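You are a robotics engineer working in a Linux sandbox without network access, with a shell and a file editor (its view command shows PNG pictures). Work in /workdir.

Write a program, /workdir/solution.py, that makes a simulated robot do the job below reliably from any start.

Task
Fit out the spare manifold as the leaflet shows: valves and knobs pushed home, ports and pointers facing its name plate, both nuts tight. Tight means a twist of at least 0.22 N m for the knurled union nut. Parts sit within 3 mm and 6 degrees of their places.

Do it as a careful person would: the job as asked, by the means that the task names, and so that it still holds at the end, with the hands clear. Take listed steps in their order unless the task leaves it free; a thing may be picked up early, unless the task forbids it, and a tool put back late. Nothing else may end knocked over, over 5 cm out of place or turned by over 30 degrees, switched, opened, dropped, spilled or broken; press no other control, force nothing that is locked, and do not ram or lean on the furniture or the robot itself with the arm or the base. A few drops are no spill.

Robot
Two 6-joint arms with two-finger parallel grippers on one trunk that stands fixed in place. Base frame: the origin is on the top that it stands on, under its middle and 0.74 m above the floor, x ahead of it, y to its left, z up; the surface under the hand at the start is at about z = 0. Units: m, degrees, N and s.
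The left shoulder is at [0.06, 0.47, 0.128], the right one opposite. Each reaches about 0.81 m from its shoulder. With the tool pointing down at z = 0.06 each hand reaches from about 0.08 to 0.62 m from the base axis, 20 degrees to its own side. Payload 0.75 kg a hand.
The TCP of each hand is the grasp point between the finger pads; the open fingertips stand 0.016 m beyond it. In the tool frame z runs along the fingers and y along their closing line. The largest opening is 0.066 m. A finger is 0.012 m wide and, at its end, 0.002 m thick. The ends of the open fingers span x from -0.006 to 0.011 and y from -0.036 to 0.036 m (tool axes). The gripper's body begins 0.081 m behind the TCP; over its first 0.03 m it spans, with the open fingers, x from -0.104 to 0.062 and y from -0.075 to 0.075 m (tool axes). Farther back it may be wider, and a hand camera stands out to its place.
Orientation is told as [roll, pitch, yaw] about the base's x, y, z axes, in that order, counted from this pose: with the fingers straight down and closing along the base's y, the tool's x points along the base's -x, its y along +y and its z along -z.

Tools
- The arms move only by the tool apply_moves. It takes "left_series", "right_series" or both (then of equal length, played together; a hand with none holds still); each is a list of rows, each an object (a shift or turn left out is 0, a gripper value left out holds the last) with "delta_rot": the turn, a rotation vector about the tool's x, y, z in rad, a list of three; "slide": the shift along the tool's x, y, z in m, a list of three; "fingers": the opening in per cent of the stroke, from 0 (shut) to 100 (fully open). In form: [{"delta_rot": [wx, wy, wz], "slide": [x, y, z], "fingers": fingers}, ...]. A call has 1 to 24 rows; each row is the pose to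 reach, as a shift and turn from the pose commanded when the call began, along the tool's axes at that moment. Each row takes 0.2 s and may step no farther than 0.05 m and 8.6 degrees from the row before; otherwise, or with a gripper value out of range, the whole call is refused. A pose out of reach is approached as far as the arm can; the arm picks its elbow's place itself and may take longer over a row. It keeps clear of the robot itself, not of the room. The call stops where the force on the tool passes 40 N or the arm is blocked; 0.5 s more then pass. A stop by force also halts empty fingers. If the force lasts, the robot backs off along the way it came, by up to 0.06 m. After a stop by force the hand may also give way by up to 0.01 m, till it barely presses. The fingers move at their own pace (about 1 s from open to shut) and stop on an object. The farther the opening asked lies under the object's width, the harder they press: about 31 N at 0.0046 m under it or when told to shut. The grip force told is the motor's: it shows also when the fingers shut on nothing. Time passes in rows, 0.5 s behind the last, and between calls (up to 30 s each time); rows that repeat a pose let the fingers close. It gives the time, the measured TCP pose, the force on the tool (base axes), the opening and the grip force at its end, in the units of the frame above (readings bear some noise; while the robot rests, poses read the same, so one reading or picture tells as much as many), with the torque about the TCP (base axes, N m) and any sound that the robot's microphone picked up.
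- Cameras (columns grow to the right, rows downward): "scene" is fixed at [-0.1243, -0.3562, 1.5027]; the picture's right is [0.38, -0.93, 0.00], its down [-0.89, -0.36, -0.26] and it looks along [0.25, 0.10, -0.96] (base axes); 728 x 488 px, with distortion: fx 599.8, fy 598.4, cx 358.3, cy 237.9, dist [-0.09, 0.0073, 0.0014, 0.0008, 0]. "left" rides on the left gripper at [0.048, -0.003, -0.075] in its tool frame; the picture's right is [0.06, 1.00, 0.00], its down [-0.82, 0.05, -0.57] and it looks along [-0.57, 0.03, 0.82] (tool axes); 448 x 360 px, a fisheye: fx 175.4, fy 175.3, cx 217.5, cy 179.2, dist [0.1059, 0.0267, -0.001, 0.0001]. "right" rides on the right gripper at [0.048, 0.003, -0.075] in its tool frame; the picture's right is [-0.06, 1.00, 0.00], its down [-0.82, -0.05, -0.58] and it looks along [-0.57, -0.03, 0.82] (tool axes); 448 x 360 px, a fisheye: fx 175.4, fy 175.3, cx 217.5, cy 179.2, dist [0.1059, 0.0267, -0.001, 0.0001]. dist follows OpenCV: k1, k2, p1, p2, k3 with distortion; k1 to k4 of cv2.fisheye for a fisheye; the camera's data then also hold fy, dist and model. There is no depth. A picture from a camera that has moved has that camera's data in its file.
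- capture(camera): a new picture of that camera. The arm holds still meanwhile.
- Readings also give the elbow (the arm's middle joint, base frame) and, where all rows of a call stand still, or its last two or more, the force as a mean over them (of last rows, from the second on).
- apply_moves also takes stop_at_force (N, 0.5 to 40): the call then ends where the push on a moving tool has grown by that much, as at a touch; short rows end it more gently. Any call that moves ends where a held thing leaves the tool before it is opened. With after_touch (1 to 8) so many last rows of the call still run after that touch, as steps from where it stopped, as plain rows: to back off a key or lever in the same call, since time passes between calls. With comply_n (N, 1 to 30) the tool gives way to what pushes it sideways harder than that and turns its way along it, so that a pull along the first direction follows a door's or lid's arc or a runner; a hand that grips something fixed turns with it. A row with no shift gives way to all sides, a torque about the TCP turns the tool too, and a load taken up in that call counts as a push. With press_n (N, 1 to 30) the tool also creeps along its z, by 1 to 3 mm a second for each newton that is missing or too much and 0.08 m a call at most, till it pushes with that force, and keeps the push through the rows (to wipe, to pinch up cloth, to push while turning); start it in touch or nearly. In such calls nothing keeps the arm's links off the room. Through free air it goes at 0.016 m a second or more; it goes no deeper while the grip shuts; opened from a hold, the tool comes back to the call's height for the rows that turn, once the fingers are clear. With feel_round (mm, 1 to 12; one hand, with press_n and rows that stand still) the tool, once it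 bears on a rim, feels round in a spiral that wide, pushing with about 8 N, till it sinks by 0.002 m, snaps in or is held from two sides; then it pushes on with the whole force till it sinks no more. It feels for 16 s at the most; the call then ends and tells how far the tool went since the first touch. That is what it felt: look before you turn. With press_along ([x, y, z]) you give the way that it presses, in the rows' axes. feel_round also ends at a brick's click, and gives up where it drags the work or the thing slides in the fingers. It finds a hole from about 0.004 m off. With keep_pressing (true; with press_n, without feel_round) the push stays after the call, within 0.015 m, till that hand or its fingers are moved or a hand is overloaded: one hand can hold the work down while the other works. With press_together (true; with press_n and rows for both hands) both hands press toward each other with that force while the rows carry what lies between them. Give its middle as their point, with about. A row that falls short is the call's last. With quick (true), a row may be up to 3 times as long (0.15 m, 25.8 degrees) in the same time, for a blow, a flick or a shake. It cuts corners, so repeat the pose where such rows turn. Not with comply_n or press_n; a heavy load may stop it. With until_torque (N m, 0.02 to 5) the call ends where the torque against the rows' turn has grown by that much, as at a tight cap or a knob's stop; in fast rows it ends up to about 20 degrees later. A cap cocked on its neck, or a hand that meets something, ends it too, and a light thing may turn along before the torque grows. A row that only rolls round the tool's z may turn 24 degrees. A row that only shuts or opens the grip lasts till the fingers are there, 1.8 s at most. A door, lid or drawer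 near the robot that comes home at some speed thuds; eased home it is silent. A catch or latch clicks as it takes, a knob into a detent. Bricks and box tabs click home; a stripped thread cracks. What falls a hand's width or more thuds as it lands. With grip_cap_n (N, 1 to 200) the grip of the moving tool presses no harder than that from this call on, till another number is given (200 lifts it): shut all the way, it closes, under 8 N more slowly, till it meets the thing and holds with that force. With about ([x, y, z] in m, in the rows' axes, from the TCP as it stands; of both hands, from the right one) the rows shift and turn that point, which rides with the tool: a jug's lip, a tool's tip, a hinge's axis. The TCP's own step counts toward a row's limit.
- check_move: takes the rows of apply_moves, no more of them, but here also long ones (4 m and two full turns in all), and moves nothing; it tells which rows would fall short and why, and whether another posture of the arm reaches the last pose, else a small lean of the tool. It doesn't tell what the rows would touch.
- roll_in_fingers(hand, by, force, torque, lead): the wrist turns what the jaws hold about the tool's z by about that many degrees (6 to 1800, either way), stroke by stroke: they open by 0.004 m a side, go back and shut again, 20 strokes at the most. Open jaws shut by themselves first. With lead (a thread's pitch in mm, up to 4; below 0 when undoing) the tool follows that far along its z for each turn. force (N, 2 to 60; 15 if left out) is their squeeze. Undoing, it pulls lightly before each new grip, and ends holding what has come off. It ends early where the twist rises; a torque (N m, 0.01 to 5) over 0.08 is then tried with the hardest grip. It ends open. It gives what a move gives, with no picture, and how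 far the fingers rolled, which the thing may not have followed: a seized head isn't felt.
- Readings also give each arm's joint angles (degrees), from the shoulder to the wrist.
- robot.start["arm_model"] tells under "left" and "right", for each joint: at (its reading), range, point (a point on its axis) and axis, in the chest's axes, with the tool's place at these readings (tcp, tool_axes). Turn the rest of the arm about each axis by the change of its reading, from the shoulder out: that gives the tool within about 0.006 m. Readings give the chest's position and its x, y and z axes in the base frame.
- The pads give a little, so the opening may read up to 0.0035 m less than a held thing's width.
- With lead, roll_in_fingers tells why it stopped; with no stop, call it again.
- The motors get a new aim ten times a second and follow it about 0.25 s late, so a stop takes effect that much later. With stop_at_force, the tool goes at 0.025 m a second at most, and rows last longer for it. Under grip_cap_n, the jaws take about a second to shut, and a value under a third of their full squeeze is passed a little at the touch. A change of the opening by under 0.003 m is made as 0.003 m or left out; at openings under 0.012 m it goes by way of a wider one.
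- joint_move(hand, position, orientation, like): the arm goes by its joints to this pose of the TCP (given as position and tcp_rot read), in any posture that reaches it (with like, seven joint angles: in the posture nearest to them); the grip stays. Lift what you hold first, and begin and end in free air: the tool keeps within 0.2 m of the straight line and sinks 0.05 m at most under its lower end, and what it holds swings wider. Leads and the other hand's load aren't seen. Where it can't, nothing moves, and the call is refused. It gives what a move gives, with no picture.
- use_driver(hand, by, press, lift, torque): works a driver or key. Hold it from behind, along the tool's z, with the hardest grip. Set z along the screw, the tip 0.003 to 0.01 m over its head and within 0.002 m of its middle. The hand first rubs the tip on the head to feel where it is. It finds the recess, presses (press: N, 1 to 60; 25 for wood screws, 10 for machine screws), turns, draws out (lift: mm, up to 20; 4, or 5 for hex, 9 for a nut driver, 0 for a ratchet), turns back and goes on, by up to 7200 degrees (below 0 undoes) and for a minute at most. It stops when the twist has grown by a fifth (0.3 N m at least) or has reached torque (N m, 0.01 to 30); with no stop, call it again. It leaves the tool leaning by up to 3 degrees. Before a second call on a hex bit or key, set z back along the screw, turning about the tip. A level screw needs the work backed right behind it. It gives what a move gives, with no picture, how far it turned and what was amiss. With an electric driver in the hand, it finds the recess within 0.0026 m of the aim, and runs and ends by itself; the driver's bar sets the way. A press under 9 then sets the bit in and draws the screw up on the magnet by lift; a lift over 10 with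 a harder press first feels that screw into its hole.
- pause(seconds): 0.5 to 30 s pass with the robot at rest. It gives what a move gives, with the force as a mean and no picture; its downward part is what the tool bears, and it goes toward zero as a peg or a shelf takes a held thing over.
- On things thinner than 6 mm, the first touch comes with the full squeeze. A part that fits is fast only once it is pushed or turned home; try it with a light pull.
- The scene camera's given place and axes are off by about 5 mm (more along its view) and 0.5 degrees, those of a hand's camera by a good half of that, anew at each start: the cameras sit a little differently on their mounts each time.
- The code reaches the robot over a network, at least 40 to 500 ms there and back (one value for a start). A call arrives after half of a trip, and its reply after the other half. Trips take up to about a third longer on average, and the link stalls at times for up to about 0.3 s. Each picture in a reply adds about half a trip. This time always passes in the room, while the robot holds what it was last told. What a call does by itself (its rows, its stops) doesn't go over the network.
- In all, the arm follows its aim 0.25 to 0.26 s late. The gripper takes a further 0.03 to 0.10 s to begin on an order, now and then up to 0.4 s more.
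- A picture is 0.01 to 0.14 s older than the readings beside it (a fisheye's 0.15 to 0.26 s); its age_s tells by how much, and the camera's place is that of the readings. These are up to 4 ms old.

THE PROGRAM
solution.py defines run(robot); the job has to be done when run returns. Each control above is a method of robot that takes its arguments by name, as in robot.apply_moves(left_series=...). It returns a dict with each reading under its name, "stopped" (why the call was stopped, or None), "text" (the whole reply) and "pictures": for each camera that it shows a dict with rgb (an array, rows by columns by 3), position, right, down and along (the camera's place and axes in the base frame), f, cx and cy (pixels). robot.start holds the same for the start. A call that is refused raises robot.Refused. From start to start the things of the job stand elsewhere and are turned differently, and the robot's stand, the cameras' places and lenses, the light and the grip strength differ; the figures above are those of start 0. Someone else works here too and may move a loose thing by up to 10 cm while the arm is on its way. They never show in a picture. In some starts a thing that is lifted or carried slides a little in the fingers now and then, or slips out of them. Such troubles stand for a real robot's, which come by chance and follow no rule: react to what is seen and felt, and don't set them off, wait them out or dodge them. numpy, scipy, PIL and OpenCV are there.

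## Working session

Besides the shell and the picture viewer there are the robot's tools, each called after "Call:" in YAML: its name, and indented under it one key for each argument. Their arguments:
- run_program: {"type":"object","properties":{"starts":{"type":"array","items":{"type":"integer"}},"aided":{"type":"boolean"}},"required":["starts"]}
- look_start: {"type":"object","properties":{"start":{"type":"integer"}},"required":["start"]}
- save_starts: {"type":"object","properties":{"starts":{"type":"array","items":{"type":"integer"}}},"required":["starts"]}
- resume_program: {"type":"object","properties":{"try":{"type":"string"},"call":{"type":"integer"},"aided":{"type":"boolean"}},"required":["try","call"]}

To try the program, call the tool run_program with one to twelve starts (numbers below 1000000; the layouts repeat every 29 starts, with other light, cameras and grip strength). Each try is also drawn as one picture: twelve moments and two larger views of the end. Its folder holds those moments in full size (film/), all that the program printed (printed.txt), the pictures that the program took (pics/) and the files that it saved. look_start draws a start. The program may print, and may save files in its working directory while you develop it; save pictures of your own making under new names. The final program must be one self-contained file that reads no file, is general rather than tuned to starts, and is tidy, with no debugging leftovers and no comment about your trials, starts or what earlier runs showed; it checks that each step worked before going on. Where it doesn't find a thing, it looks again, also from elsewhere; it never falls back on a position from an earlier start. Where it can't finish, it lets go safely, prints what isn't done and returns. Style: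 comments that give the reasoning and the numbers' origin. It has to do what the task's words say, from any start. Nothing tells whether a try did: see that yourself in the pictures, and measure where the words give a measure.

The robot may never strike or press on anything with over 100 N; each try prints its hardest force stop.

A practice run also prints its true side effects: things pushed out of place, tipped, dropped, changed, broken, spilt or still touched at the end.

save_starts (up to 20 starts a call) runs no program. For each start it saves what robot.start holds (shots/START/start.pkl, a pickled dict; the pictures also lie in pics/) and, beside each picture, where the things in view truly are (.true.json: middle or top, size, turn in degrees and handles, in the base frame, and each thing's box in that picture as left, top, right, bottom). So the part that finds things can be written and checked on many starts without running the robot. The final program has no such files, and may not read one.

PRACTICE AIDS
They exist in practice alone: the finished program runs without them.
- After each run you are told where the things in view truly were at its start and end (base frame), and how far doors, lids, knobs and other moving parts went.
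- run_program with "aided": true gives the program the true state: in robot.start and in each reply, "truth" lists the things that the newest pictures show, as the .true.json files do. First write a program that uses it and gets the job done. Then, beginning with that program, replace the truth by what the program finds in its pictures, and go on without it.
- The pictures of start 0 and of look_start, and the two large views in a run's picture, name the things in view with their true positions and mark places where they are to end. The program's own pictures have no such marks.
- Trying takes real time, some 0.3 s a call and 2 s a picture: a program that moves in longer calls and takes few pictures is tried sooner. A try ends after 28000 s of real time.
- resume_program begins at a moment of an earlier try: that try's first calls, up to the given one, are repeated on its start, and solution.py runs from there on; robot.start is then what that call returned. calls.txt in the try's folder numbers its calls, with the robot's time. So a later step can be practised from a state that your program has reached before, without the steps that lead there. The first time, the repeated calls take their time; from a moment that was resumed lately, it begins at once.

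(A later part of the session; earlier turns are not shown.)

```bash
cd /workdir; cat src/a_geom.py src/b_shape.py src/c_parts.py
```

```text
import functools
import itertools

import cv2
import numpy as np

cv2.setNumThreads(1)

MM = 1e-3
DEG = np.pi / 180
EX, EY, EZ = np.eye(3)


# ---------------------------------------------------------------------------------------------
# Geometry. A pose is a 4 x 4 matrix; a step is a shift and a rotation vector, six numbers.
# ---------------------------------------------------------------------------------------------

def norm(v):
    return np.linalg.norm(v, axis=-1)


def unit(v):
    return v / np.maximum(norm(v), 1e-12)[..., None]


def rot(vector):
    """The rotation matrix of a rotation vector."""
    return cv2.Rodrigues(np.asarray(vector, float))[0]


def sine_vector(R):
    """The axis of a rotation times the sine of its angle."""
    return (R[..., [2, 0, 1], [1, 2, 0]] - R[..., [1, 2, 0], [2, 0, 1]]) / 2


def rotvec(R):
    """The rotation vector of a rotation matrix."""
    angle = np.arctan2(norm(sine_vector(R)), (np.trace(R) - 1) / 2)
    return unit(sine_vector(R)) * angle if angle < 3 else cv2.Rodrigues(np.array(R))[0].ravel()


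def about(axis, angles):
    """Rotations about x, y or z (0, 1, 2) for an array of angles."""
    R = np.zeros(np.shape(angles) + (3, 3))
    i, j = (axis + 1) % 3, (axis + 2) % 3
    R[..., axis, axis] = 1
    R[..., i, i] = R[..., j, j] = np.cos(angles)
    R[..., j, i], R[..., i, j] = np.sin(angles), -np.sin(angles)
    return R


def pose(R=np.eye(3), p=(0, 0, 0)):
    """A pose, or an array of them."""
    T = np.zeros(np.broadcast_shapes(np.shape(R)[:-2], np.shape(p)[:-1]) + (4, 4))
    T[..., :3, :3], T[..., :3, 3], T[..., 3, 3] = R, p, 1
    return T


def shift(x=0.0, y=0.0, z=0.0):
    return pose(p=np.stack(np.broadcast_arrays(x, y, z), -1))


def yaw(angles):
    return pose(about(2, angles))


def pitch(angles):
    return pose(about(1, angles))


def inv(T):
    R = np.swapaxes(T[..., :3, :3], -1, -2)
    return pose(R, -(R @ T[..., :3, 3:])[..., 0])


def apply(T, points):
    """Points given in the axes of pose T, in the outer axes."""
    return np.asarray(points) @ T[:3, :3].T + T[:3, 3]


def nudged(T, step):
    """T after a step in its own axes."""
    return T @ pose(rot(step[3:]), step[:3])


def step_between(A, B):
    """The step for which nudged(A, step) is B."""
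    D = inv(A) @ B
    return np.r_[D[:3, 3], rotvec(D[:3, :3])]


def carry(T):
    """The matrix that turns a step in the axes of pose T into the same motion in the outer axes."""
    R, p = T[:3, :3], T[:3, 3]
    return np.block([[R, np.cross(np.eye(3), p) @ R], [np.zeros((3, 3)), R]])


def spread_of(mm, degrees):
    """Six standard deviations of a step."""
    return np.r_[np.broadcast_to(mm, 3) * MM, np.broadcast_to(degrees, 3) * DEG]


def known_to(mm, degrees, T=np.eye(4)):
    """The information matrix of a thing at pose T whose place is known so well in the outer axes."""
    return carry(T).T @ np.diag(spread_of(mm, degrees) ** -2) @ carry(T)


def swing(a, b):
    """The smallest rotation that takes direction a to direction b."""
    normal = np.cross(a, b)
    if norm(normal) < 1e-9:
        return np.eye(3) if a @ b > 0 else rot(unit(np.cross(a, EX if abs(a[0]) < 0.9 else EY)) * np.pi)
    return rot(unit(normal) * np.arctan2(norm(normal), a @ b))


def angle_between(a, b):
    return np.arctan2(norm(np.cross(a, b)), np.sum(a * b, -1))


def wrap(angle):
    return (angle + np.pi) % (2 * np.pi) - np.pi


def heading(v):
    return np.arctan2(v[..., 1], v[..., 0])


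def ramp(x, low, high):
    """0 at low, rising to 1 at high."""
    return np.clip((x - low) / (high - low), 0, 1)
# ---------------------------------------------------------------------------------------------
# Shapes: unions of cone frusta and boxes, which can tell their visible edges and what they hide.
# ---------------------------------------------------------------------------------------------

STEEL, DARK, RED, BLUE, CREAM = range(5)   # paints


class Shape:
    """Built from sizes in mm; everything it returns is in m, in the shape's own axes."""

    def __init__(self, spacing=1.0):
        self.spacing = spacing
        self.cones = np.zeros((0, 17))     # rotation (9), origin (3), r0, z0, r1, z1, paint
        self.boxes = np.zeros((0, 7))      # middle (3), half sizes (3), paint
        self.marks = np.zeros((0, 13))     # fixed edge points: place, tangent, two face normals, paint

    def _mark(self, points, tangents, normal_a, normal_b, paint):
        columns = np.broadcast_arrays(points * MM, tangents, normal_a, normal_b)
        self.marks = np.vstack([self.marks, np.c_[np.hstack(columns), np.full(len(points), paint)]])
        return self

    def circle(self, r, z, at=(0, 0, 0), R=np.eye(3), normals=((0, 1), (0, 1)), paint=STEEL):
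        """A round edge; normals are those of its two faces as (outward, upward)."""
        n = max(8, int(2 * np.pi * r / self.spacing))
        phi = np.arange(n) * 2 * np.pi / n
        out = np.c_[np.cos(phi), np.sin(phi), np.zeros(n)] @ R.T
        faces = [a * out + b * R[:, 2] for a, b in normals]
        return self._mark(at + r * out + z * R[:, 2], np.cross(R[:, 2], out), *faces, paint)

    def line(self, a, b, normal_a=EZ, normal_b=EZ, paint=STEEL):
        a, b = np.array(a, float), np.array(b, float)
        n = max(2, int(norm(b - a) / self.spacing))
        return self._mark(a + (np.arange(n)[:, None] + 0.5) / n * (b - a), unit(b - a), normal_a, normal_b, paint)

    def rectangle(self, low, high, z):
        corners = [(low[0], low[1], z), (high[0], low[1], z), (high[0], high[1], z), (low[0], high[1], z)]
        for a, b in zip(corners, corners[1:] + corners[:1]):
            self.line(a, b)
        return self

    def lathe(self, profile, at=(0, 0, 0), R=np.eye(3), paint=STEEL):
        """A turned body about z from (radius, height) corners, listed from the bottom up."""
        corners = np.array([(0, profile[0][1]), *profile, (0, profile[-1][1])], float)
        normals = unit(np.diff(corners, axis=0)[:, ::-1] * [1, -1])
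        for i, (r, z) in enumerate(corners[1:-1]):
            self.circle(r, z, at, R, normals[i:i + 2], paint)
        for a, b in zip(corners, corners[1:]):
            if b[1] > a[1]:
                self.cones = np.vstack([self.cones, np.r_[R.ravel(), np.r_[at, a, b] * MM, paint]])
        return self

    def rod(self, a, b, r):
        return self.lathe([(r, 0), (r, norm(b - a))], a, swing(EZ, unit(b - a)))

    def bulk(self, low, high, paint=STEEL):
        """A box that takes up room but shows no edges."""
        self.boxes = np.vstack([self.boxes, np.r_[np.add(low, high) / 2 * MM, np.subtract(high, low) / 2 * MM, paint]])
        return self

    def box(self, low, high, paint=STEEL):
        middle, half = np.add(low, high) / 2, np.subtract(high, low) / 2
        for along, u, v in ((EX, EY, EZ), (EY, EZ, EX), (EZ, EX, EY)):
            for su, sv in itertools.product((1, -1), repeat=2):
                c = middle + (su * u + sv * v) * half
                self.line(c - along * half, c + along * half, su * u, sv * v, paint)
        return self.bulk(low, high, paint)

    def _frusta(self):
        return self.cones[:, :9].reshape(-1, 3, 3), self.cones[:, 9:12], *self.cones[:, 12:].T

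    def _outlines(self, eye):
        """Points on the lines along which the frusta turn away from the eye."""
        R, origin, r0, z0, r1, z1, paint = self._frusta()
        e = np.einsum('mij,mi->mj', R, eye - origin)
        slope = (r1 - r0) / (z1 - z0)
        cosine = (r0 + slope * (e[:, 2] - z0)) / np.maximum(np.hypot(e[:, 0], e[:, 1]), 1e-9)
        counts = np.where(abs(cosine) < 0.98, np.round((z1 - z0) / (self.spacing * MM)), 0).astype(int)
        m = np.repeat(np.arange(len(counts)), counts)
        part = (np.arange(len(m)) - (np.cumsum(counts) - counts)[m] + 0.5) / counts[m]
        m, part, side = np.r_[m, m], np.r_[part, part], np.repeat([1, -1], len(m))
        phi = heading(e[m]) + side * np.arccos(cosine[m])
        out, up = np.cos(phi)[:, None] * R[m, :, 0] + np.sin(phi)[:, None] * R[m, :, 1], R[m, :, 2]
        rise, k = (part * (z1 - z0)[m])[:, None], slope[m, None]
        points = origin[m] + (r0[m, None] + k * rise) * out + (z0[m, None] + rise) * up
        return points, unit(up + k * out), unit(out - k * up), paint[m]

    def edges(self, eye):
        """Edge points that face the eye: places, tangents, outward normals (0 at creases), paints."""
        P, a, b = self.marks[:, :3], self.marks[:, 6:9], self.marks[:, 9:12]
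        sight = unit(eye - P)
        fa, fb = np.sum(a * sight, 1), np.sum(b * sight, 1)
        outline = fa * fb < 0
        # A blunt crease, or one on a dark thing, shows too little contrast to be of use.
        crisp = (np.sum(a * b, 1) < 0.65) & (self.marks[:, 12] != DARK)
        keep = (np.maximum(fa, fb) > 0) & (outline | crisp | np.all(a == b, 1))
        fixed = P[keep], self.marks[keep, 3:6], ((a + b) * outline[:, None])[keep], self.marks[keep, 12]
        return [np.concatenate(pair) for pair in zip(fixed, self._outlines(eye))]

    def depths(self, eye, directions, grow=0.0):
        """How far along each ray it enters each frustum and box, grown by that much; inf for a miss."""
        R, origin, r0, z0, r1, z1, _ = self._frusta()
        ex, ey, ez = np.einsum('mij,mi->jm', R, eye - origin)
        dx, dy, dz = (directions @ R[:, :, i].T for i in range(3))
        dz = np.where(abs(dz) < 1e-9, 1e-9, dz)
        ta, tb = (z0 - max(grow, 0) - ez) / dz, (z1 + max(grow, 0) - ez) / dz
        near, away = np.maximum(np.minimum(ta, tb), 0), np.maximum(ta, tb)
        slope = (r1 - r0) / (z1 - z0)
        radius, widening = r0 + grow + slope * (ez - z0), slope * dz
        # Inside the endless cone, a t^2 + 2 b t + c is negative.
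        a, b = dx * dx + dy * dy - widening ** 2, dx * ex + dy * ey - radius * widening
        c = ex * ex + ey * ey - radius ** 2
        root = b * b - a * c
        side = np.where(root > 0, c / (np.sqrt(abs(root)) - b + 1e-15), -1)
        entry = np.where((a * near + 2 * b) * near + c < 0, near, side)
        found = [np.where((near <= entry) & (entry < away), entry, np.inf)]
        safe = np.where(abs(directions) < 1e-9, 1e-9, directions)
        for box in self.boxes:
            middle, half = (box[:3] - eye) / safe, (box[3:6] + grow) / abs(safe)
            entry = np.maximum((middle - half).max(1), 0)
            found.append(np.where(entry < (middle + half).min(1), entry, np.inf))
        return np.column_stack(found)

    def paints_seen(self, eye, directions):
        """The paint that each ray meets first; -1 for a miss."""
        depths = self.depths(eye, directions)
        paints = np.r_[self.cones[:, -1], self.boxes[:, -1]].astype(int)
        return np.where(np.isfinite(depths.min(1)), paints[depths.argmin(1)], -1)

    def distances(self, points):
        """How far each point lies outside each frustum and box (below 0: inside)."""
        R, origin, r0, z0, r1, z1, _ = self._frusta()
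        x, y, z = (points @ R[:, :, i].T - np.sum(origin * R[:, :, i], 1) for i in range(3))
        out, up, dr, dz = np.sqrt(x * x + y * y) - r0, z - z0, r1 - r0, z1 - z0
        along = np.clip((out * dr + up * dz) / (dr * dr + dz * dz), 0, 1)
        aside, past = out - along * dr, np.maximum(-up, up - dz)
        to_side, to_end = aside ** 2 + (up - along * dz) ** 2, np.maximum(out - dr * (2 * up > dz), 0) ** 2 + past ** 2
        found = [np.sqrt(np.minimum(to_side, to_end)) * np.where((aside < 0) & (past < 0), -1, 1)]
        for box in self.boxes:
            beyond = abs(points - box[:3]) - box[3:6]
            found.append(norm(np.maximum(beyond, 0)) + np.minimum(beyond.max(1), 0))
        return np.column_stack(found)

    def bounds(self):
        """The middle and the half sizes of a box round the shape."""
        middles, halves = self.boxes[:, :3], self.boxes[:, 3:6]
        points = np.vstack([self.marks[:, :3], middles - halves, middles + halves])
        return (points.min(0) + points.max(0)) / 2, np.ptp(points, axis=0) / 2

    def skin(self):
        """Points spread over the shape's surface, some 7 mm apart, each with its paint."""
        found = []
        for R, origin, r0, z0, r1, z1, paint in zip(*self._frusta()):
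            for part in np.linspace(0, 1, int((z1 - z0) / (9 * MM)) + 2):
                r, z = r0 + part * (r1 - r0), z0 + part * (z1 - z0)
                found += [(*(origin + R @ (r * np.cos(phi), r * np.sin(phi), z)), paint) for phi in np.arange(12) * 30 * DEG]
        for box in self.boxes:
            found += [(*(box[:3] + box[3:6] * signs), box[6]) for signs in itertools.product((-1, 0, 1), repeat=3)]
        found = np.array(found)
        found = found[self.distances(found[:, :3]).min(1) > -0.5 * MM]
        return found[np.unique(np.round(found[:, :3] / (4 * MM)), axis=0, return_index=True)[1]]


class Squashed(Shape):
    """A shape as it looks when pressed to that share of its width, along a direction through a point."""

    def __init__(self, shape, point, direction, share):
        vars(self).update(vars(shape))
        A = np.eye(3) - (1 - share) * np.outer(direction, direction)
        self.press = pose(A, point - A @ point)
        self.undo = np.linalg.inv(self.press)

    def edges(self, eye):
        points, tangents, outward, paint = super().edges(apply(self.undo, eye))
        return apply(self.press, points), tangents @ self.press[:3, :3], outward, paint

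    def depths(self, eye, directions, grow=0.0):
        return super().depths(apply(self.undo, eye), directions @ self.undo[:3, :3], grow)


class Thing:
    """A shape at a pose."""

    def __init__(self, kind, shape, T):
        self.kind, self.shape, self.pose = kind, shape, T
        self.failed = []                       # the tool's turns in the grasps that went wrong where it lies
        self.troubles, self.looked_after = 0, False

    @property
    def middle(self):
        return apply(self.pose, self.shape.bounds[0])

    @property
    def radius(self):
        return norm(self.shape.bounds[1])

    @property
    def skin(self):
        return apply(self.pose, self.shape.skin[:, :3])

    def at(self, T):
        return Thing(self.kind, self.shape, T)


def first_hits(things, eye, rays, grow=0.0):
    """How far along each ray the nearest of the things lies; inf where it meets none."""
    found = np.full(len(rays), np.inf)
    for thing in things:
        way, radius = thing.middle - eye, thing.radius + 2 * abs(grow)
        near = np.flatnonzero(way @ way - np.maximum(rays @ way, 0) ** 2 < radius ** 2)
        if len(near):
            R = thing.pose[:3, :3]
            depths = thing.shape.depths((eye - thing.pose[:3, 3]) @ R, rays[near] @ R, grow)
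            found[near] = np.minimum(found[near], depths.min(1, initial=np.inf))
    return found


def hidden(things, eye, points, grow=0.0):
    """Which of the points the things hide from the eye."""
    return first_hits(things, eye, unit(points - eye), grow) < norm(points - eye) - 0.8 * MM


def gaps(spheres, things, bench=True):
    """How far each point, or sphere (x, y, z, radius), is from the things and the bench top, up to 20 mm."""
    flat = spheres.reshape(-1, spheres.shape[-1])
    centres, radii = np.ascontiguousarray(flat[:, :3]), flat[:, 3:].sum(1)
    found = np.minimum(centres[:, 2] - radii if bench else np.ones(len(flat)), 20 * MM)
    for thing in things:
        middle, half = thing.shape.bounds
        R, origin = thing.pose[:3, :3], thing.pose[:3, 3]
        near = np.arange(len(flat))
        for axis in (2, 0, 1):
            along = centres[near] @ R[:, axis] - origin @ R[:, axis]
            near = near[abs(along - middle[axis]) - half[axis] - radii[near] < found[near]]
        if len(near):
            distances = thing.shape.distances((centres[near] - origin) @ R).min(1)
            found[near] = np.minimum(found[near], distances - radii[near])
    return found.reshape(spheres.shape[:-1])
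# ---------------------------------------------------------------------------------------------
# The things of the job, in mm, as measured in close pictures. The bench frame has its origin
# under the middle of the manifold, y along it to the left, and the name plate towards -x.
# ---------------------------------------------------------------------------------------------

PORT_Y, PORT_TOP = 162.1, 90.0
SPIGOT_YS, COLLAR_TOP = (96, 32, -32, -96), 65.7
VALVE_LENGTH, STEM_LENGTH = 78, 20.8
SIDE_PORT = shift(z=38 * MM) @ pitch(63.1 * DEG)      # a valve's, in its own axes; it slants up towards +x


def make_manifold():
    s = Shape(1.5).box((-44.3, -195.3, 0), (44.3, 195.3, 5.2), DARK).rectangle((-41.3, -65.1), (-28.7, 65.1), 5.6)
    s.lathe([(19.8, -187.5), (23.9, -182.4), (23.9, 182.4), (19.8, 187.5)], (0, 0, 38), about(0, -np.pi / 2))
    for side in (1, -1):
        s.box((-28, side * 129.2 - 8.2, 5.2), (28, side * 129.2 + 8.2, 35.5), DARK)
        at = (0, side * PORT_Y, 0)
        s.lathe([(13.7, 50), (13.7, 74.6), (14, 74.6), (14, PORT_TOP)], at).circle(9.2, PORT_TOP, at)
        s.circle(2.7, 5.2, (34, side * 183.2, 0)).circle(2.7, 5.2, (-34, side * 183.2, 0))     # screws
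    for y in SPIGOT_YS:
        s.lathe([(10.55, 50), (10.55, COLLAR_TOP), (6.27, COLLAR_TOP), (6.27, 85.5), (4.2, 88.3)], (0, y, 0))
    return s


def make_parts():
    ring = Shape(0.7).lathe([(7, -6), (7.6, -5.4), (7.6, 5.4), (7, 6)]).circle(5.7, 6).circle(5.7, -6, normals=((0, -1),) * 2)
    ring.lathe([(9, -2.5), (11.6, -2), (13, -0.6), (13, 0.6), (11.6, 2), (9, 2.5)], paint=RED)
    plug = Shape(0.7).lathe([(13.5, 0), (13.5, 5.9), (6.95, 5.9), (6.95, 39), (6, 40)], paint=RED)
    barbs = [(6.8, 15), (6.2, 22), (6.8, 22), (6.2, 29), (6.8, 29), (5.9, 40)]
    nipple = Shape(0.7).lathe([(13.5, 0), (13.5, 5.8), (6.8, 5.8), *barbs]).circle(3.7, 40)
    nut = Shape(0.7).lathe([(20, 0), (20, 23), (18, 25)], paint=BLUE).circle(8.5, 25, paint=BLUE)
    nut.circle(14.5, 0, normals=((0, -1),) * 2, paint=BLUE)
    valve = Shape(1).lathe([(15, 0), (15, VALVE_LENGTH)], paint=DARK)
    valve.lathe([(14, 0), (14, 51.9)], SIDE_PORT[:3, 3] / MM, SIDE_PORT[:3, :3], DARK)
    knob = Shape(0.7).lathe([(3.8, -STEM_LENGTH), (4.75, -19.8), (4.75, 0), (14.4, 0), (14.4, 12.6), (10, 17.7)], paint=CREAM)
    knob.box((10, -2.9, 1.5), (25.5, 2.9, 16.8), RED)                               # the pointer, towards +x
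    return {'ring': ring, 'plug': plug, 'nipple': nipple, 'nut': nut, 'valve': valve, 'knob': knob}


def make_scenery():
    """What else stands on the bench, each with how widely it is searched from there (mm in x and y, degrees)."""
    fittings = Shape(2).box((-125, -62, 0), (125, 62, 6)).box((23, -54.5, 6), (114, 54.5, 28.5))
    for y in (30, -30):
        fittings.lathe([(12, 6), (12, 15)], (-6, y, 0))
    pins = Shape(2).box((-110, -80, 0), (110, 80, 6))
    for x, y in itertools.product((-72, 28), (36, -36)):
        pins.lathe([(6, 6), (6, 21.5)], (x, y, 0))
    trap = Shape(2).box((-50, -86, 0), (50, 86, 6), DARK).box((-12, -58, 103), (12, 58, 115)).bulk((-36, -78, 6), (36, 78, 45))
    trap.bulk((-30, -50, 45), (30, 50, 100))
    for y in (44, -44):
        trap.lathe([(15, 115), (15, 133)], (0, y, 0), paint=DARK)
    # A leaflet's own z is its sheet's normal; the sheet leans back by 36 degrees over a stand.
    leaflet = Shape(3).rectangle((0, -210), (297, 210), 0).bulk((0, -210, -160), (327, 210, -0.5))
    leaning = pitch(-54 * DEG)
    return [(Thing('board', fittings, shift(0.055, 0.29)), (18, 22, 6)),
            (Thing('board', pins, shift(0.05, -0.315)), (22, 22, 8)),
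            (Thing('cartridge', Shape(1.5).lathe([(20, 0), (20, 55)]), shift(0, 0.42)), (25, 25, 1)),
            (Thing('trap', trap, shift(0, 0.57)), (20, 20, 4)),
            (Thing('leaflet', leaflet, shift(0.235, -0.01) @ leaning), (15, 70, 2.5)),
            (Thing('leaflet', leaflet, shift(0.24, 0.57) @ leaning), (15, 40, 2.5))]


MANIFOLD, SHAPES = Thing('manifold', make_manifold(), np.eye(4)), make_parts()
```

```bash
cd /workdir; cat src/d_view.py
```

```text
# ---------------------------------------------------------------------------------------------
# Pictures, and fitting a shape's edges to them.
# ---------------------------------------------------------------------------------------------

class View:
    """One picture with its lens. pose is the camera's: x right, y down, z along the view."""

    def __init__(self, picture):
        self.rgb = picture['rgb']
        u, _, v = np.linalg.svd(np.array([picture['right'], picture['down'], picture['along']], float).T)
        self.pose = pose(u @ v, picture['position'])
        self.focal = np.array([picture['f'], picture['fy']], np.float32)
        self.centre = np.array([picture['cx'], picture['cy']], np.float32)
        self.dist = [float(k) for k in picture['dist']]
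        self.fisheye = picture['model'] == 'fisheye'
        self.arms = []                                           # the arms as they stood in it
        self.clear = np.zeros(self.rgb.shape[:2], np.uint8)      # 1 where the room can be seen
        self.clear[3:-3, 3:-3] = 1
        if self.fisheye:                                         # black beyond 228 px from the middle
            rows, columns = np.indices(self.clear.shape)
            self.clear[np.hypot(columns - self.centre[0], rows - self.centre[1]) > 218] = 0

    @property
    def eye(self):
        return self.pose[:3, 3]

    def pixels(self, X):
        """Where points given in the camera's axes show."""
        x, y, z, k = X[..., 0], X[..., 1], X[..., 2], self.dist
        if self.fisheye:
            r = np.maximum(np.sqrt(x * x + y * y), 1e-9)
            t = np.arctan2(r, z)
            s = t * t
            scale = t * (1 + s * (k[0] + s * (k[1] + s * (k[2] + s * k[3])))) / r
            a, b = x * scale, y * scale
        else:
            x, y = x / z, y / z
            s = x * x + y * y
            scale = 1 + s * (k[0] + s * (k[1] + s * k[4]))
            a = x * scale + 2 * k[2] * x * y + k[3] * (s + 2 * x * x)
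            b = y * scale + 2 * k[3] * x * y + k[2] * (s + 2 * y * y)
        return np.stack([a, b], -1) * self.focal + self.centre

    def project(self, points):
        return self.pixels(apply(inv(self.pose), points))

    def rays(self, uv):
        """The directions, in the room, in which these pixels look."""
        m = (np.asarray(uv, float) - self.centre) / self.focal
        if self.fisheye:
            r = np.maximum(norm(m), 1e-9)[..., None]
            t = np.linspace(0, 1.5, 300)
            t = np.interp(r, t * np.polyval([*self.dist[3::-1], 1], t * t), t)
            X = np.concatenate([m / r * np.sin(t), np.cos(t)], -1)
        else:
            X = np.concatenate([m, np.ones_like(m[..., :1])], -1)
            for _ in range(6):
                X[..., :2] += m - (self.pixels(X) - self.centre) / self.focal
        return unit(X) @ self.pose[:3, :3].T

    def shows(self, uv):
        return sample(self.clear, uv, cv2.INTER_NEAREST) > 0

    @functools.lru_cache(maxsize=6)
    def slopes(self):
        """The slopes of the light across and down, and the gain that turns them into grey levels.
        The lens blurs light, not grey levels, so only the squared picture is steepest at an edge's true place."""
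        light = cv2.GaussianBlur(np.square(self.rgb, dtype=np.float32), (0, 0), 0.6)
        gain = 0.5 / np.sqrt(light @ np.full(3, 1 / 3, np.float32) + 100)
        return cv2.Scharr(light, -1, 1, 0, scale=1 / 32), cv2.Scharr(light, -1, 0, 1, scale=1 / 32), gain

    def tones(self):
        """Logarithms of red over green, blue over green and brightness, counted from the grey bench."""
        r, g, b = cv2.split(np.log(cv2.GaussianBlur(self.rgb.astype(np.float32), (0, 0), 0.5) + 6))
        bright = (self.clear > 0) & (g >= np.percentile(g[self.clear > 0][::7], 40))
        # The colour casts stay within these bounds; the blue board and the green table don't.
        grey = bright & (abs(b - r) < 0.27) & (r + b - 2 * g > -0.2)
        return [tone - np.median(tone[grey if grey.any() else bright][::7]) for tone in (r - g, b - g, g)]

    def paints(self):
        """For each paint and pixel, how well the two agree (0 to 255); steel has no colour of its own."""
        red, blue, light = self.tones()
        is_red = ramp(red, 0.15, 0.35) * ramp(blue + 1.3 * red, -0.2, 0)
        is_blue = ramp(blue - red, 0.55, 0.75)
        is_cream = ramp(-blue, 0.06, 0.13) * ramp(blue, -0.7, -0.5) * ramp(red, -0.1, -0.04) * (1 - is_red)
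        is_dark = ramp(-light, 0.7, 1.1) * ramp(abs(blue - red), 0.35, 0.2)
        layers = [is_dark, is_red, is_blue, is_cream]
        return (255 * np.array([1 - np.max(layers, 0), *layers])).astype(np.uint8)

    def paint_at(self, paint, uv):
        return sample(self.paints[paint], uv) / np.float32(255)


def sample(image, uv, how=cv2.INTER_LINEAR):
    """The image's values at an array of pixel places of any shape; 0 outside."""
    flat = np.asarray(uv, np.float32).reshape(-1, 2)
    padded = np.zeros((len(flat) // 256 + 1, 256, 2), np.float32)
    padded.reshape(-1, 2)[:len(flat)] = flat.clip(-9, 9999)
    values = cv2.remap(image, padded, None, how).reshape(-1, *image.shape[2:])
    return values[:len(flat)].reshape(np.shape(uv)[:-1] + image.shape[2:])


class Edges:
    """The edges of a thing that a view should show, and the image edges near each."""

    def __init__(self, view, thing, others=(), gap=2.0):
        self.view, self.to_camera = view, inv(view.pose) @ thing.pose
        P, tangents, outward, paint = thing.shape.edges(inv(self.to_camera)[:3, 3])
        uv, in_room = view.pixels(apply(self.to_camera, P)), apply(thing.pose, P)
        keep = np.flatnonzero(view.shows(uv))
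        keep = keep[~hidden([thing], view.eye, in_room[keep], -0.25 * MM)]
        keep = keep[np.unique(np.floor(uv[keep] / gap) @ [1, 4096], return_index=True)[1]]
        keep = keep[~hidden([*others, *view.arms], view.eye, in_room[keep], 1.2 * MM)]
        self.points, self.paint, self.uv = P[keep], paint[keep].astype(int), uv[keep]
        self.outline = np.any(outward[keep] != 0, 1)
        # How each point's pixel moves with the point, along the thing's three axes.
        moved = view.pixels(apply(self.to_camera, self.points[:, None] + 1e-5 * np.eye(3)))
        motion = (moved - self.uv[:, None]) / 1e-5
        self.normals = unit(np.einsum('ni,nij->nj', tangents[keep], motion))[:, ::-1] * [1, -1]
        across = np.einsum('nij,nj->ni', motion, self.normals)
        side = np.where(np.sum(across * outward[keep], 1) < 0, -1, 1)[:, None]
        self.normals *= side
        self.jacobian = np.c_[across, np.cross(self.points, across)] * side    # px across the edge for a unit step

    def search(self, reach, count=4):
        """The strongest image edges within reach across each edge: offsets (px) and strengths (0 to 1)."""
        offsets = np.arange(-reach - 0.5, reach + 0.75, 0.5)
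        uv = self.uv[:, None] + offsets[:, None] * self.normals[:, None]
        gx, gy, gain = (sample(image, uv, cv2.INTER_CUBIC) for image in self.view.slopes())
        across = np.sum((gx * self.normals[:, :1, None] + gy * self.normals[:, 1:, None]) ** 2, -1) / 3
        aligned = across / (np.sum(gx * gx + gy * gy, -1) / 3 + 1e-6)
        g = np.sqrt(across)
        before, here, after = g[:, :-2], g[:, 1:-1], g[:, 2:]
        # Grain makes slopes of 1 to 2 grey levels a pixel; from 10 on an edge counts nearly in full.
        contrast = (here * gain[:, 1:-1]) ** 2
        strength = contrast / (contrast + 5.0 ** 2) * aligned[:, 1:-1] ** 3
        strength *= (here >= before) & (here > after) & self.view.shows(uv[:, 1:-1])
        places = offsets[1:-1] + 0.25 * (before - after) / np.minimum(before - 2 * here + after, -1e-6)
        best = np.argsort(-strength, 1)[:, :count]
        strength = np.take_along_axis(strength, best, 1)
        return np.where(strength > 0, np.take_along_axis(places, best, 1), 0), strength

    def by_colour(self, offsets):
        """Rates image edges: a painted part's outline has that paint inside, and less of it outside."""
        weights = np.ones(offsets.shape)
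        for paint in set(self.paint[self.outline]) - {STEEL}:
            these = self.outline & (self.paint == paint)
            uv, normals = self.uv[these, None], self.normals[these, None]
            inside, outside = (self.view.paint_at(paint, uv + (offsets[these, :, None] + px) * normals) for px in (-1.7, 2.2))
            weights[these] = 0.1 + 0.9 * ramp(inside - outside, 0, 0.4)
        return weights


EDGE_NOISE = 1.2   # px; some 0.3 px at each point, but neighbours err alike


def fit(views, thing, stiffness, reaches=(8, 4, 2), others=(), prior=None):
    """A copy of the thing, moved till its edges lie on those of the pictures.

    stiffness is the information matrix of the pose prior (the thing's if left out), in its own axes.
    The copy tells the share of its edge points that found an edge, and the pictures' information matrix.
    """
    prior = thing.pose if prior is None else prior
    thing = thing.at(thing.pose)
    for reach in reaches:
        thing.share, thing.information, gathered = 0.0, np.zeros((6, 6)), []
        for view in views:
            edges = Edges(view, thing, others, gap=2.0 if reach < 5 else 3.0)
            if len(edges.points) >= 8:
                offsets, strength = edges.search(reach)
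                if thing.kind in SHAPES:
                    strength *= edges.by_colour(offsets)
                gathered.append((edges.jacobian, offsets, strength))
        if not gathered:
            break
        J, offsets, strength = (np.concatenate(arrays) for arrays in zip(*gathered))
        pull, step = stiffness @ step_between(thing.pose, prior), np.zeros(6)
        # Each point is drawn to the image edges near it, within a window that narrows as the pose settles.
        for sigma in np.geomspace(reach / 2, max(0.5, reach / 5), 8):
            likely = strength * np.exp(-0.5 * ((offsets - (J @ step)[:, None]) / sigma) ** 2)
            total = likely.sum(1)
            found, sure = (likely * offsets).sum(1) / (total + 1e-12), total / (total + 0.12)
            weight = sure / max(EDGE_NOISE, sigma) ** 2
            thing.information = J.T @ (J * weight[:, None])
            step = np.linalg.solve(thing.information + stiffness, J.T @ (weight * found) + pull)
        thing.pose, thing.share = nudged(thing.pose, step), sure.mean()
    return thing


@functools.lru_cache(maxsize=3)
def edge_maps(view):
    """For eight directions, how near each pixel is to an edge across that direction."""
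    gx, gy, gain = view.slopes()
    xx, xy, yy = ((a * b) @ np.full(3, 1 / 3, np.float32) * gain ** 2 for a, b in ((gx, gx), (gx, gy), (gy, gy)))
    maps = []
    for phi in np.arange(8) * np.pi / 8:
        c, s = np.float32(np.cos(phi)), np.float32(np.sin(phi))
        across = c * c * xx + 2 * c * s * xy + s * s * yy
        strength = across / (across + 6.0 ** 2) * np.square(np.square(across / (xx + yy + 1e-6))) * view.clear
        maps.append(cv2.GaussianBlur(cv2.dilate(strength, np.ones((3, 3))), (0, 0), 2))
    return np.array(maps)


def sweep(views, thing, pivot, spread, others=(), count=3000):
    """Copies of the thing worth fitting, best first: it is tried at random steps of that spread in the axes of pivot."""
    prepared = []
    for view in views:
        edges = Edges(view, thing, others, gap=7.0)
        bins = np.round(heading(edges.normals) * 8 / np.pi).astype(int) % 8
        # Long parallel edges would outvote the few that fix the place along them.
        weight = (np.bincount(bins, minlength=8)[bins] + 10.0) ** -0.5
        prepared.append((view, apply(inv(pivot) @ thing.pose, edges.points), bins, weight, edge_maps(view)))

    def rate(steps):
        poses = pose(about(2, steps[:, 5]) @ about(1, steps[:, 4]) @ about(0, steps[:, 3]), steps[:, :3])
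        score = 0
        for view, points, bins, weight, maps in prepared:
            T = (inv(view.pose) @ pivot @ poses).astype(np.float32)
            uv = view.pixels(points.astype(np.float32) @ T[:, :3, :3].transpose(0, 2, 1) + T[:, None, :3, 3])
            uv = np.round(uv.clip(0, np.float32(maps.shape[:0:-1]) - 1)).astype(int)
            score = score + maps[bins, uv[..., 1], uv[..., 0]] @ weight
        return score, poses

    random = np.random.default_rng(0)
    steps = random.normal(size=(count, 6)) * spread
    steps = steps[np.argsort(-np.concatenate([rate(some)[0] for some in np.array_split(steps, count // 500)]))[:8]]
    for scale in (0.25, 0.12, 0.06):
        tries = steps[:, None] + random.normal(size=(len(steps), 60, 6)) * spread * scale
        tries[:, 0] = steps
        steps = tries[np.arange(len(steps)), rate(tries.reshape(-1, 6))[0].reshape(len(steps), -1).argmax(1)]
    scores, poses = rate(steps)
    return [thing.at(pivot @ T @ inv(pivot) @ thing.pose) for T in poses[np.argsort(-scores)]]


def best_of(fitted):
    return max(fitted, key=lambda thing: thing.share)


def loosely(thing, mm, degrees):
    """The information matrix for a thing whose middle and turn are known so well in the room's axes."""
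    return known_to(mm, degrees, shift(*-thing.middle) @ thing.pose)
```

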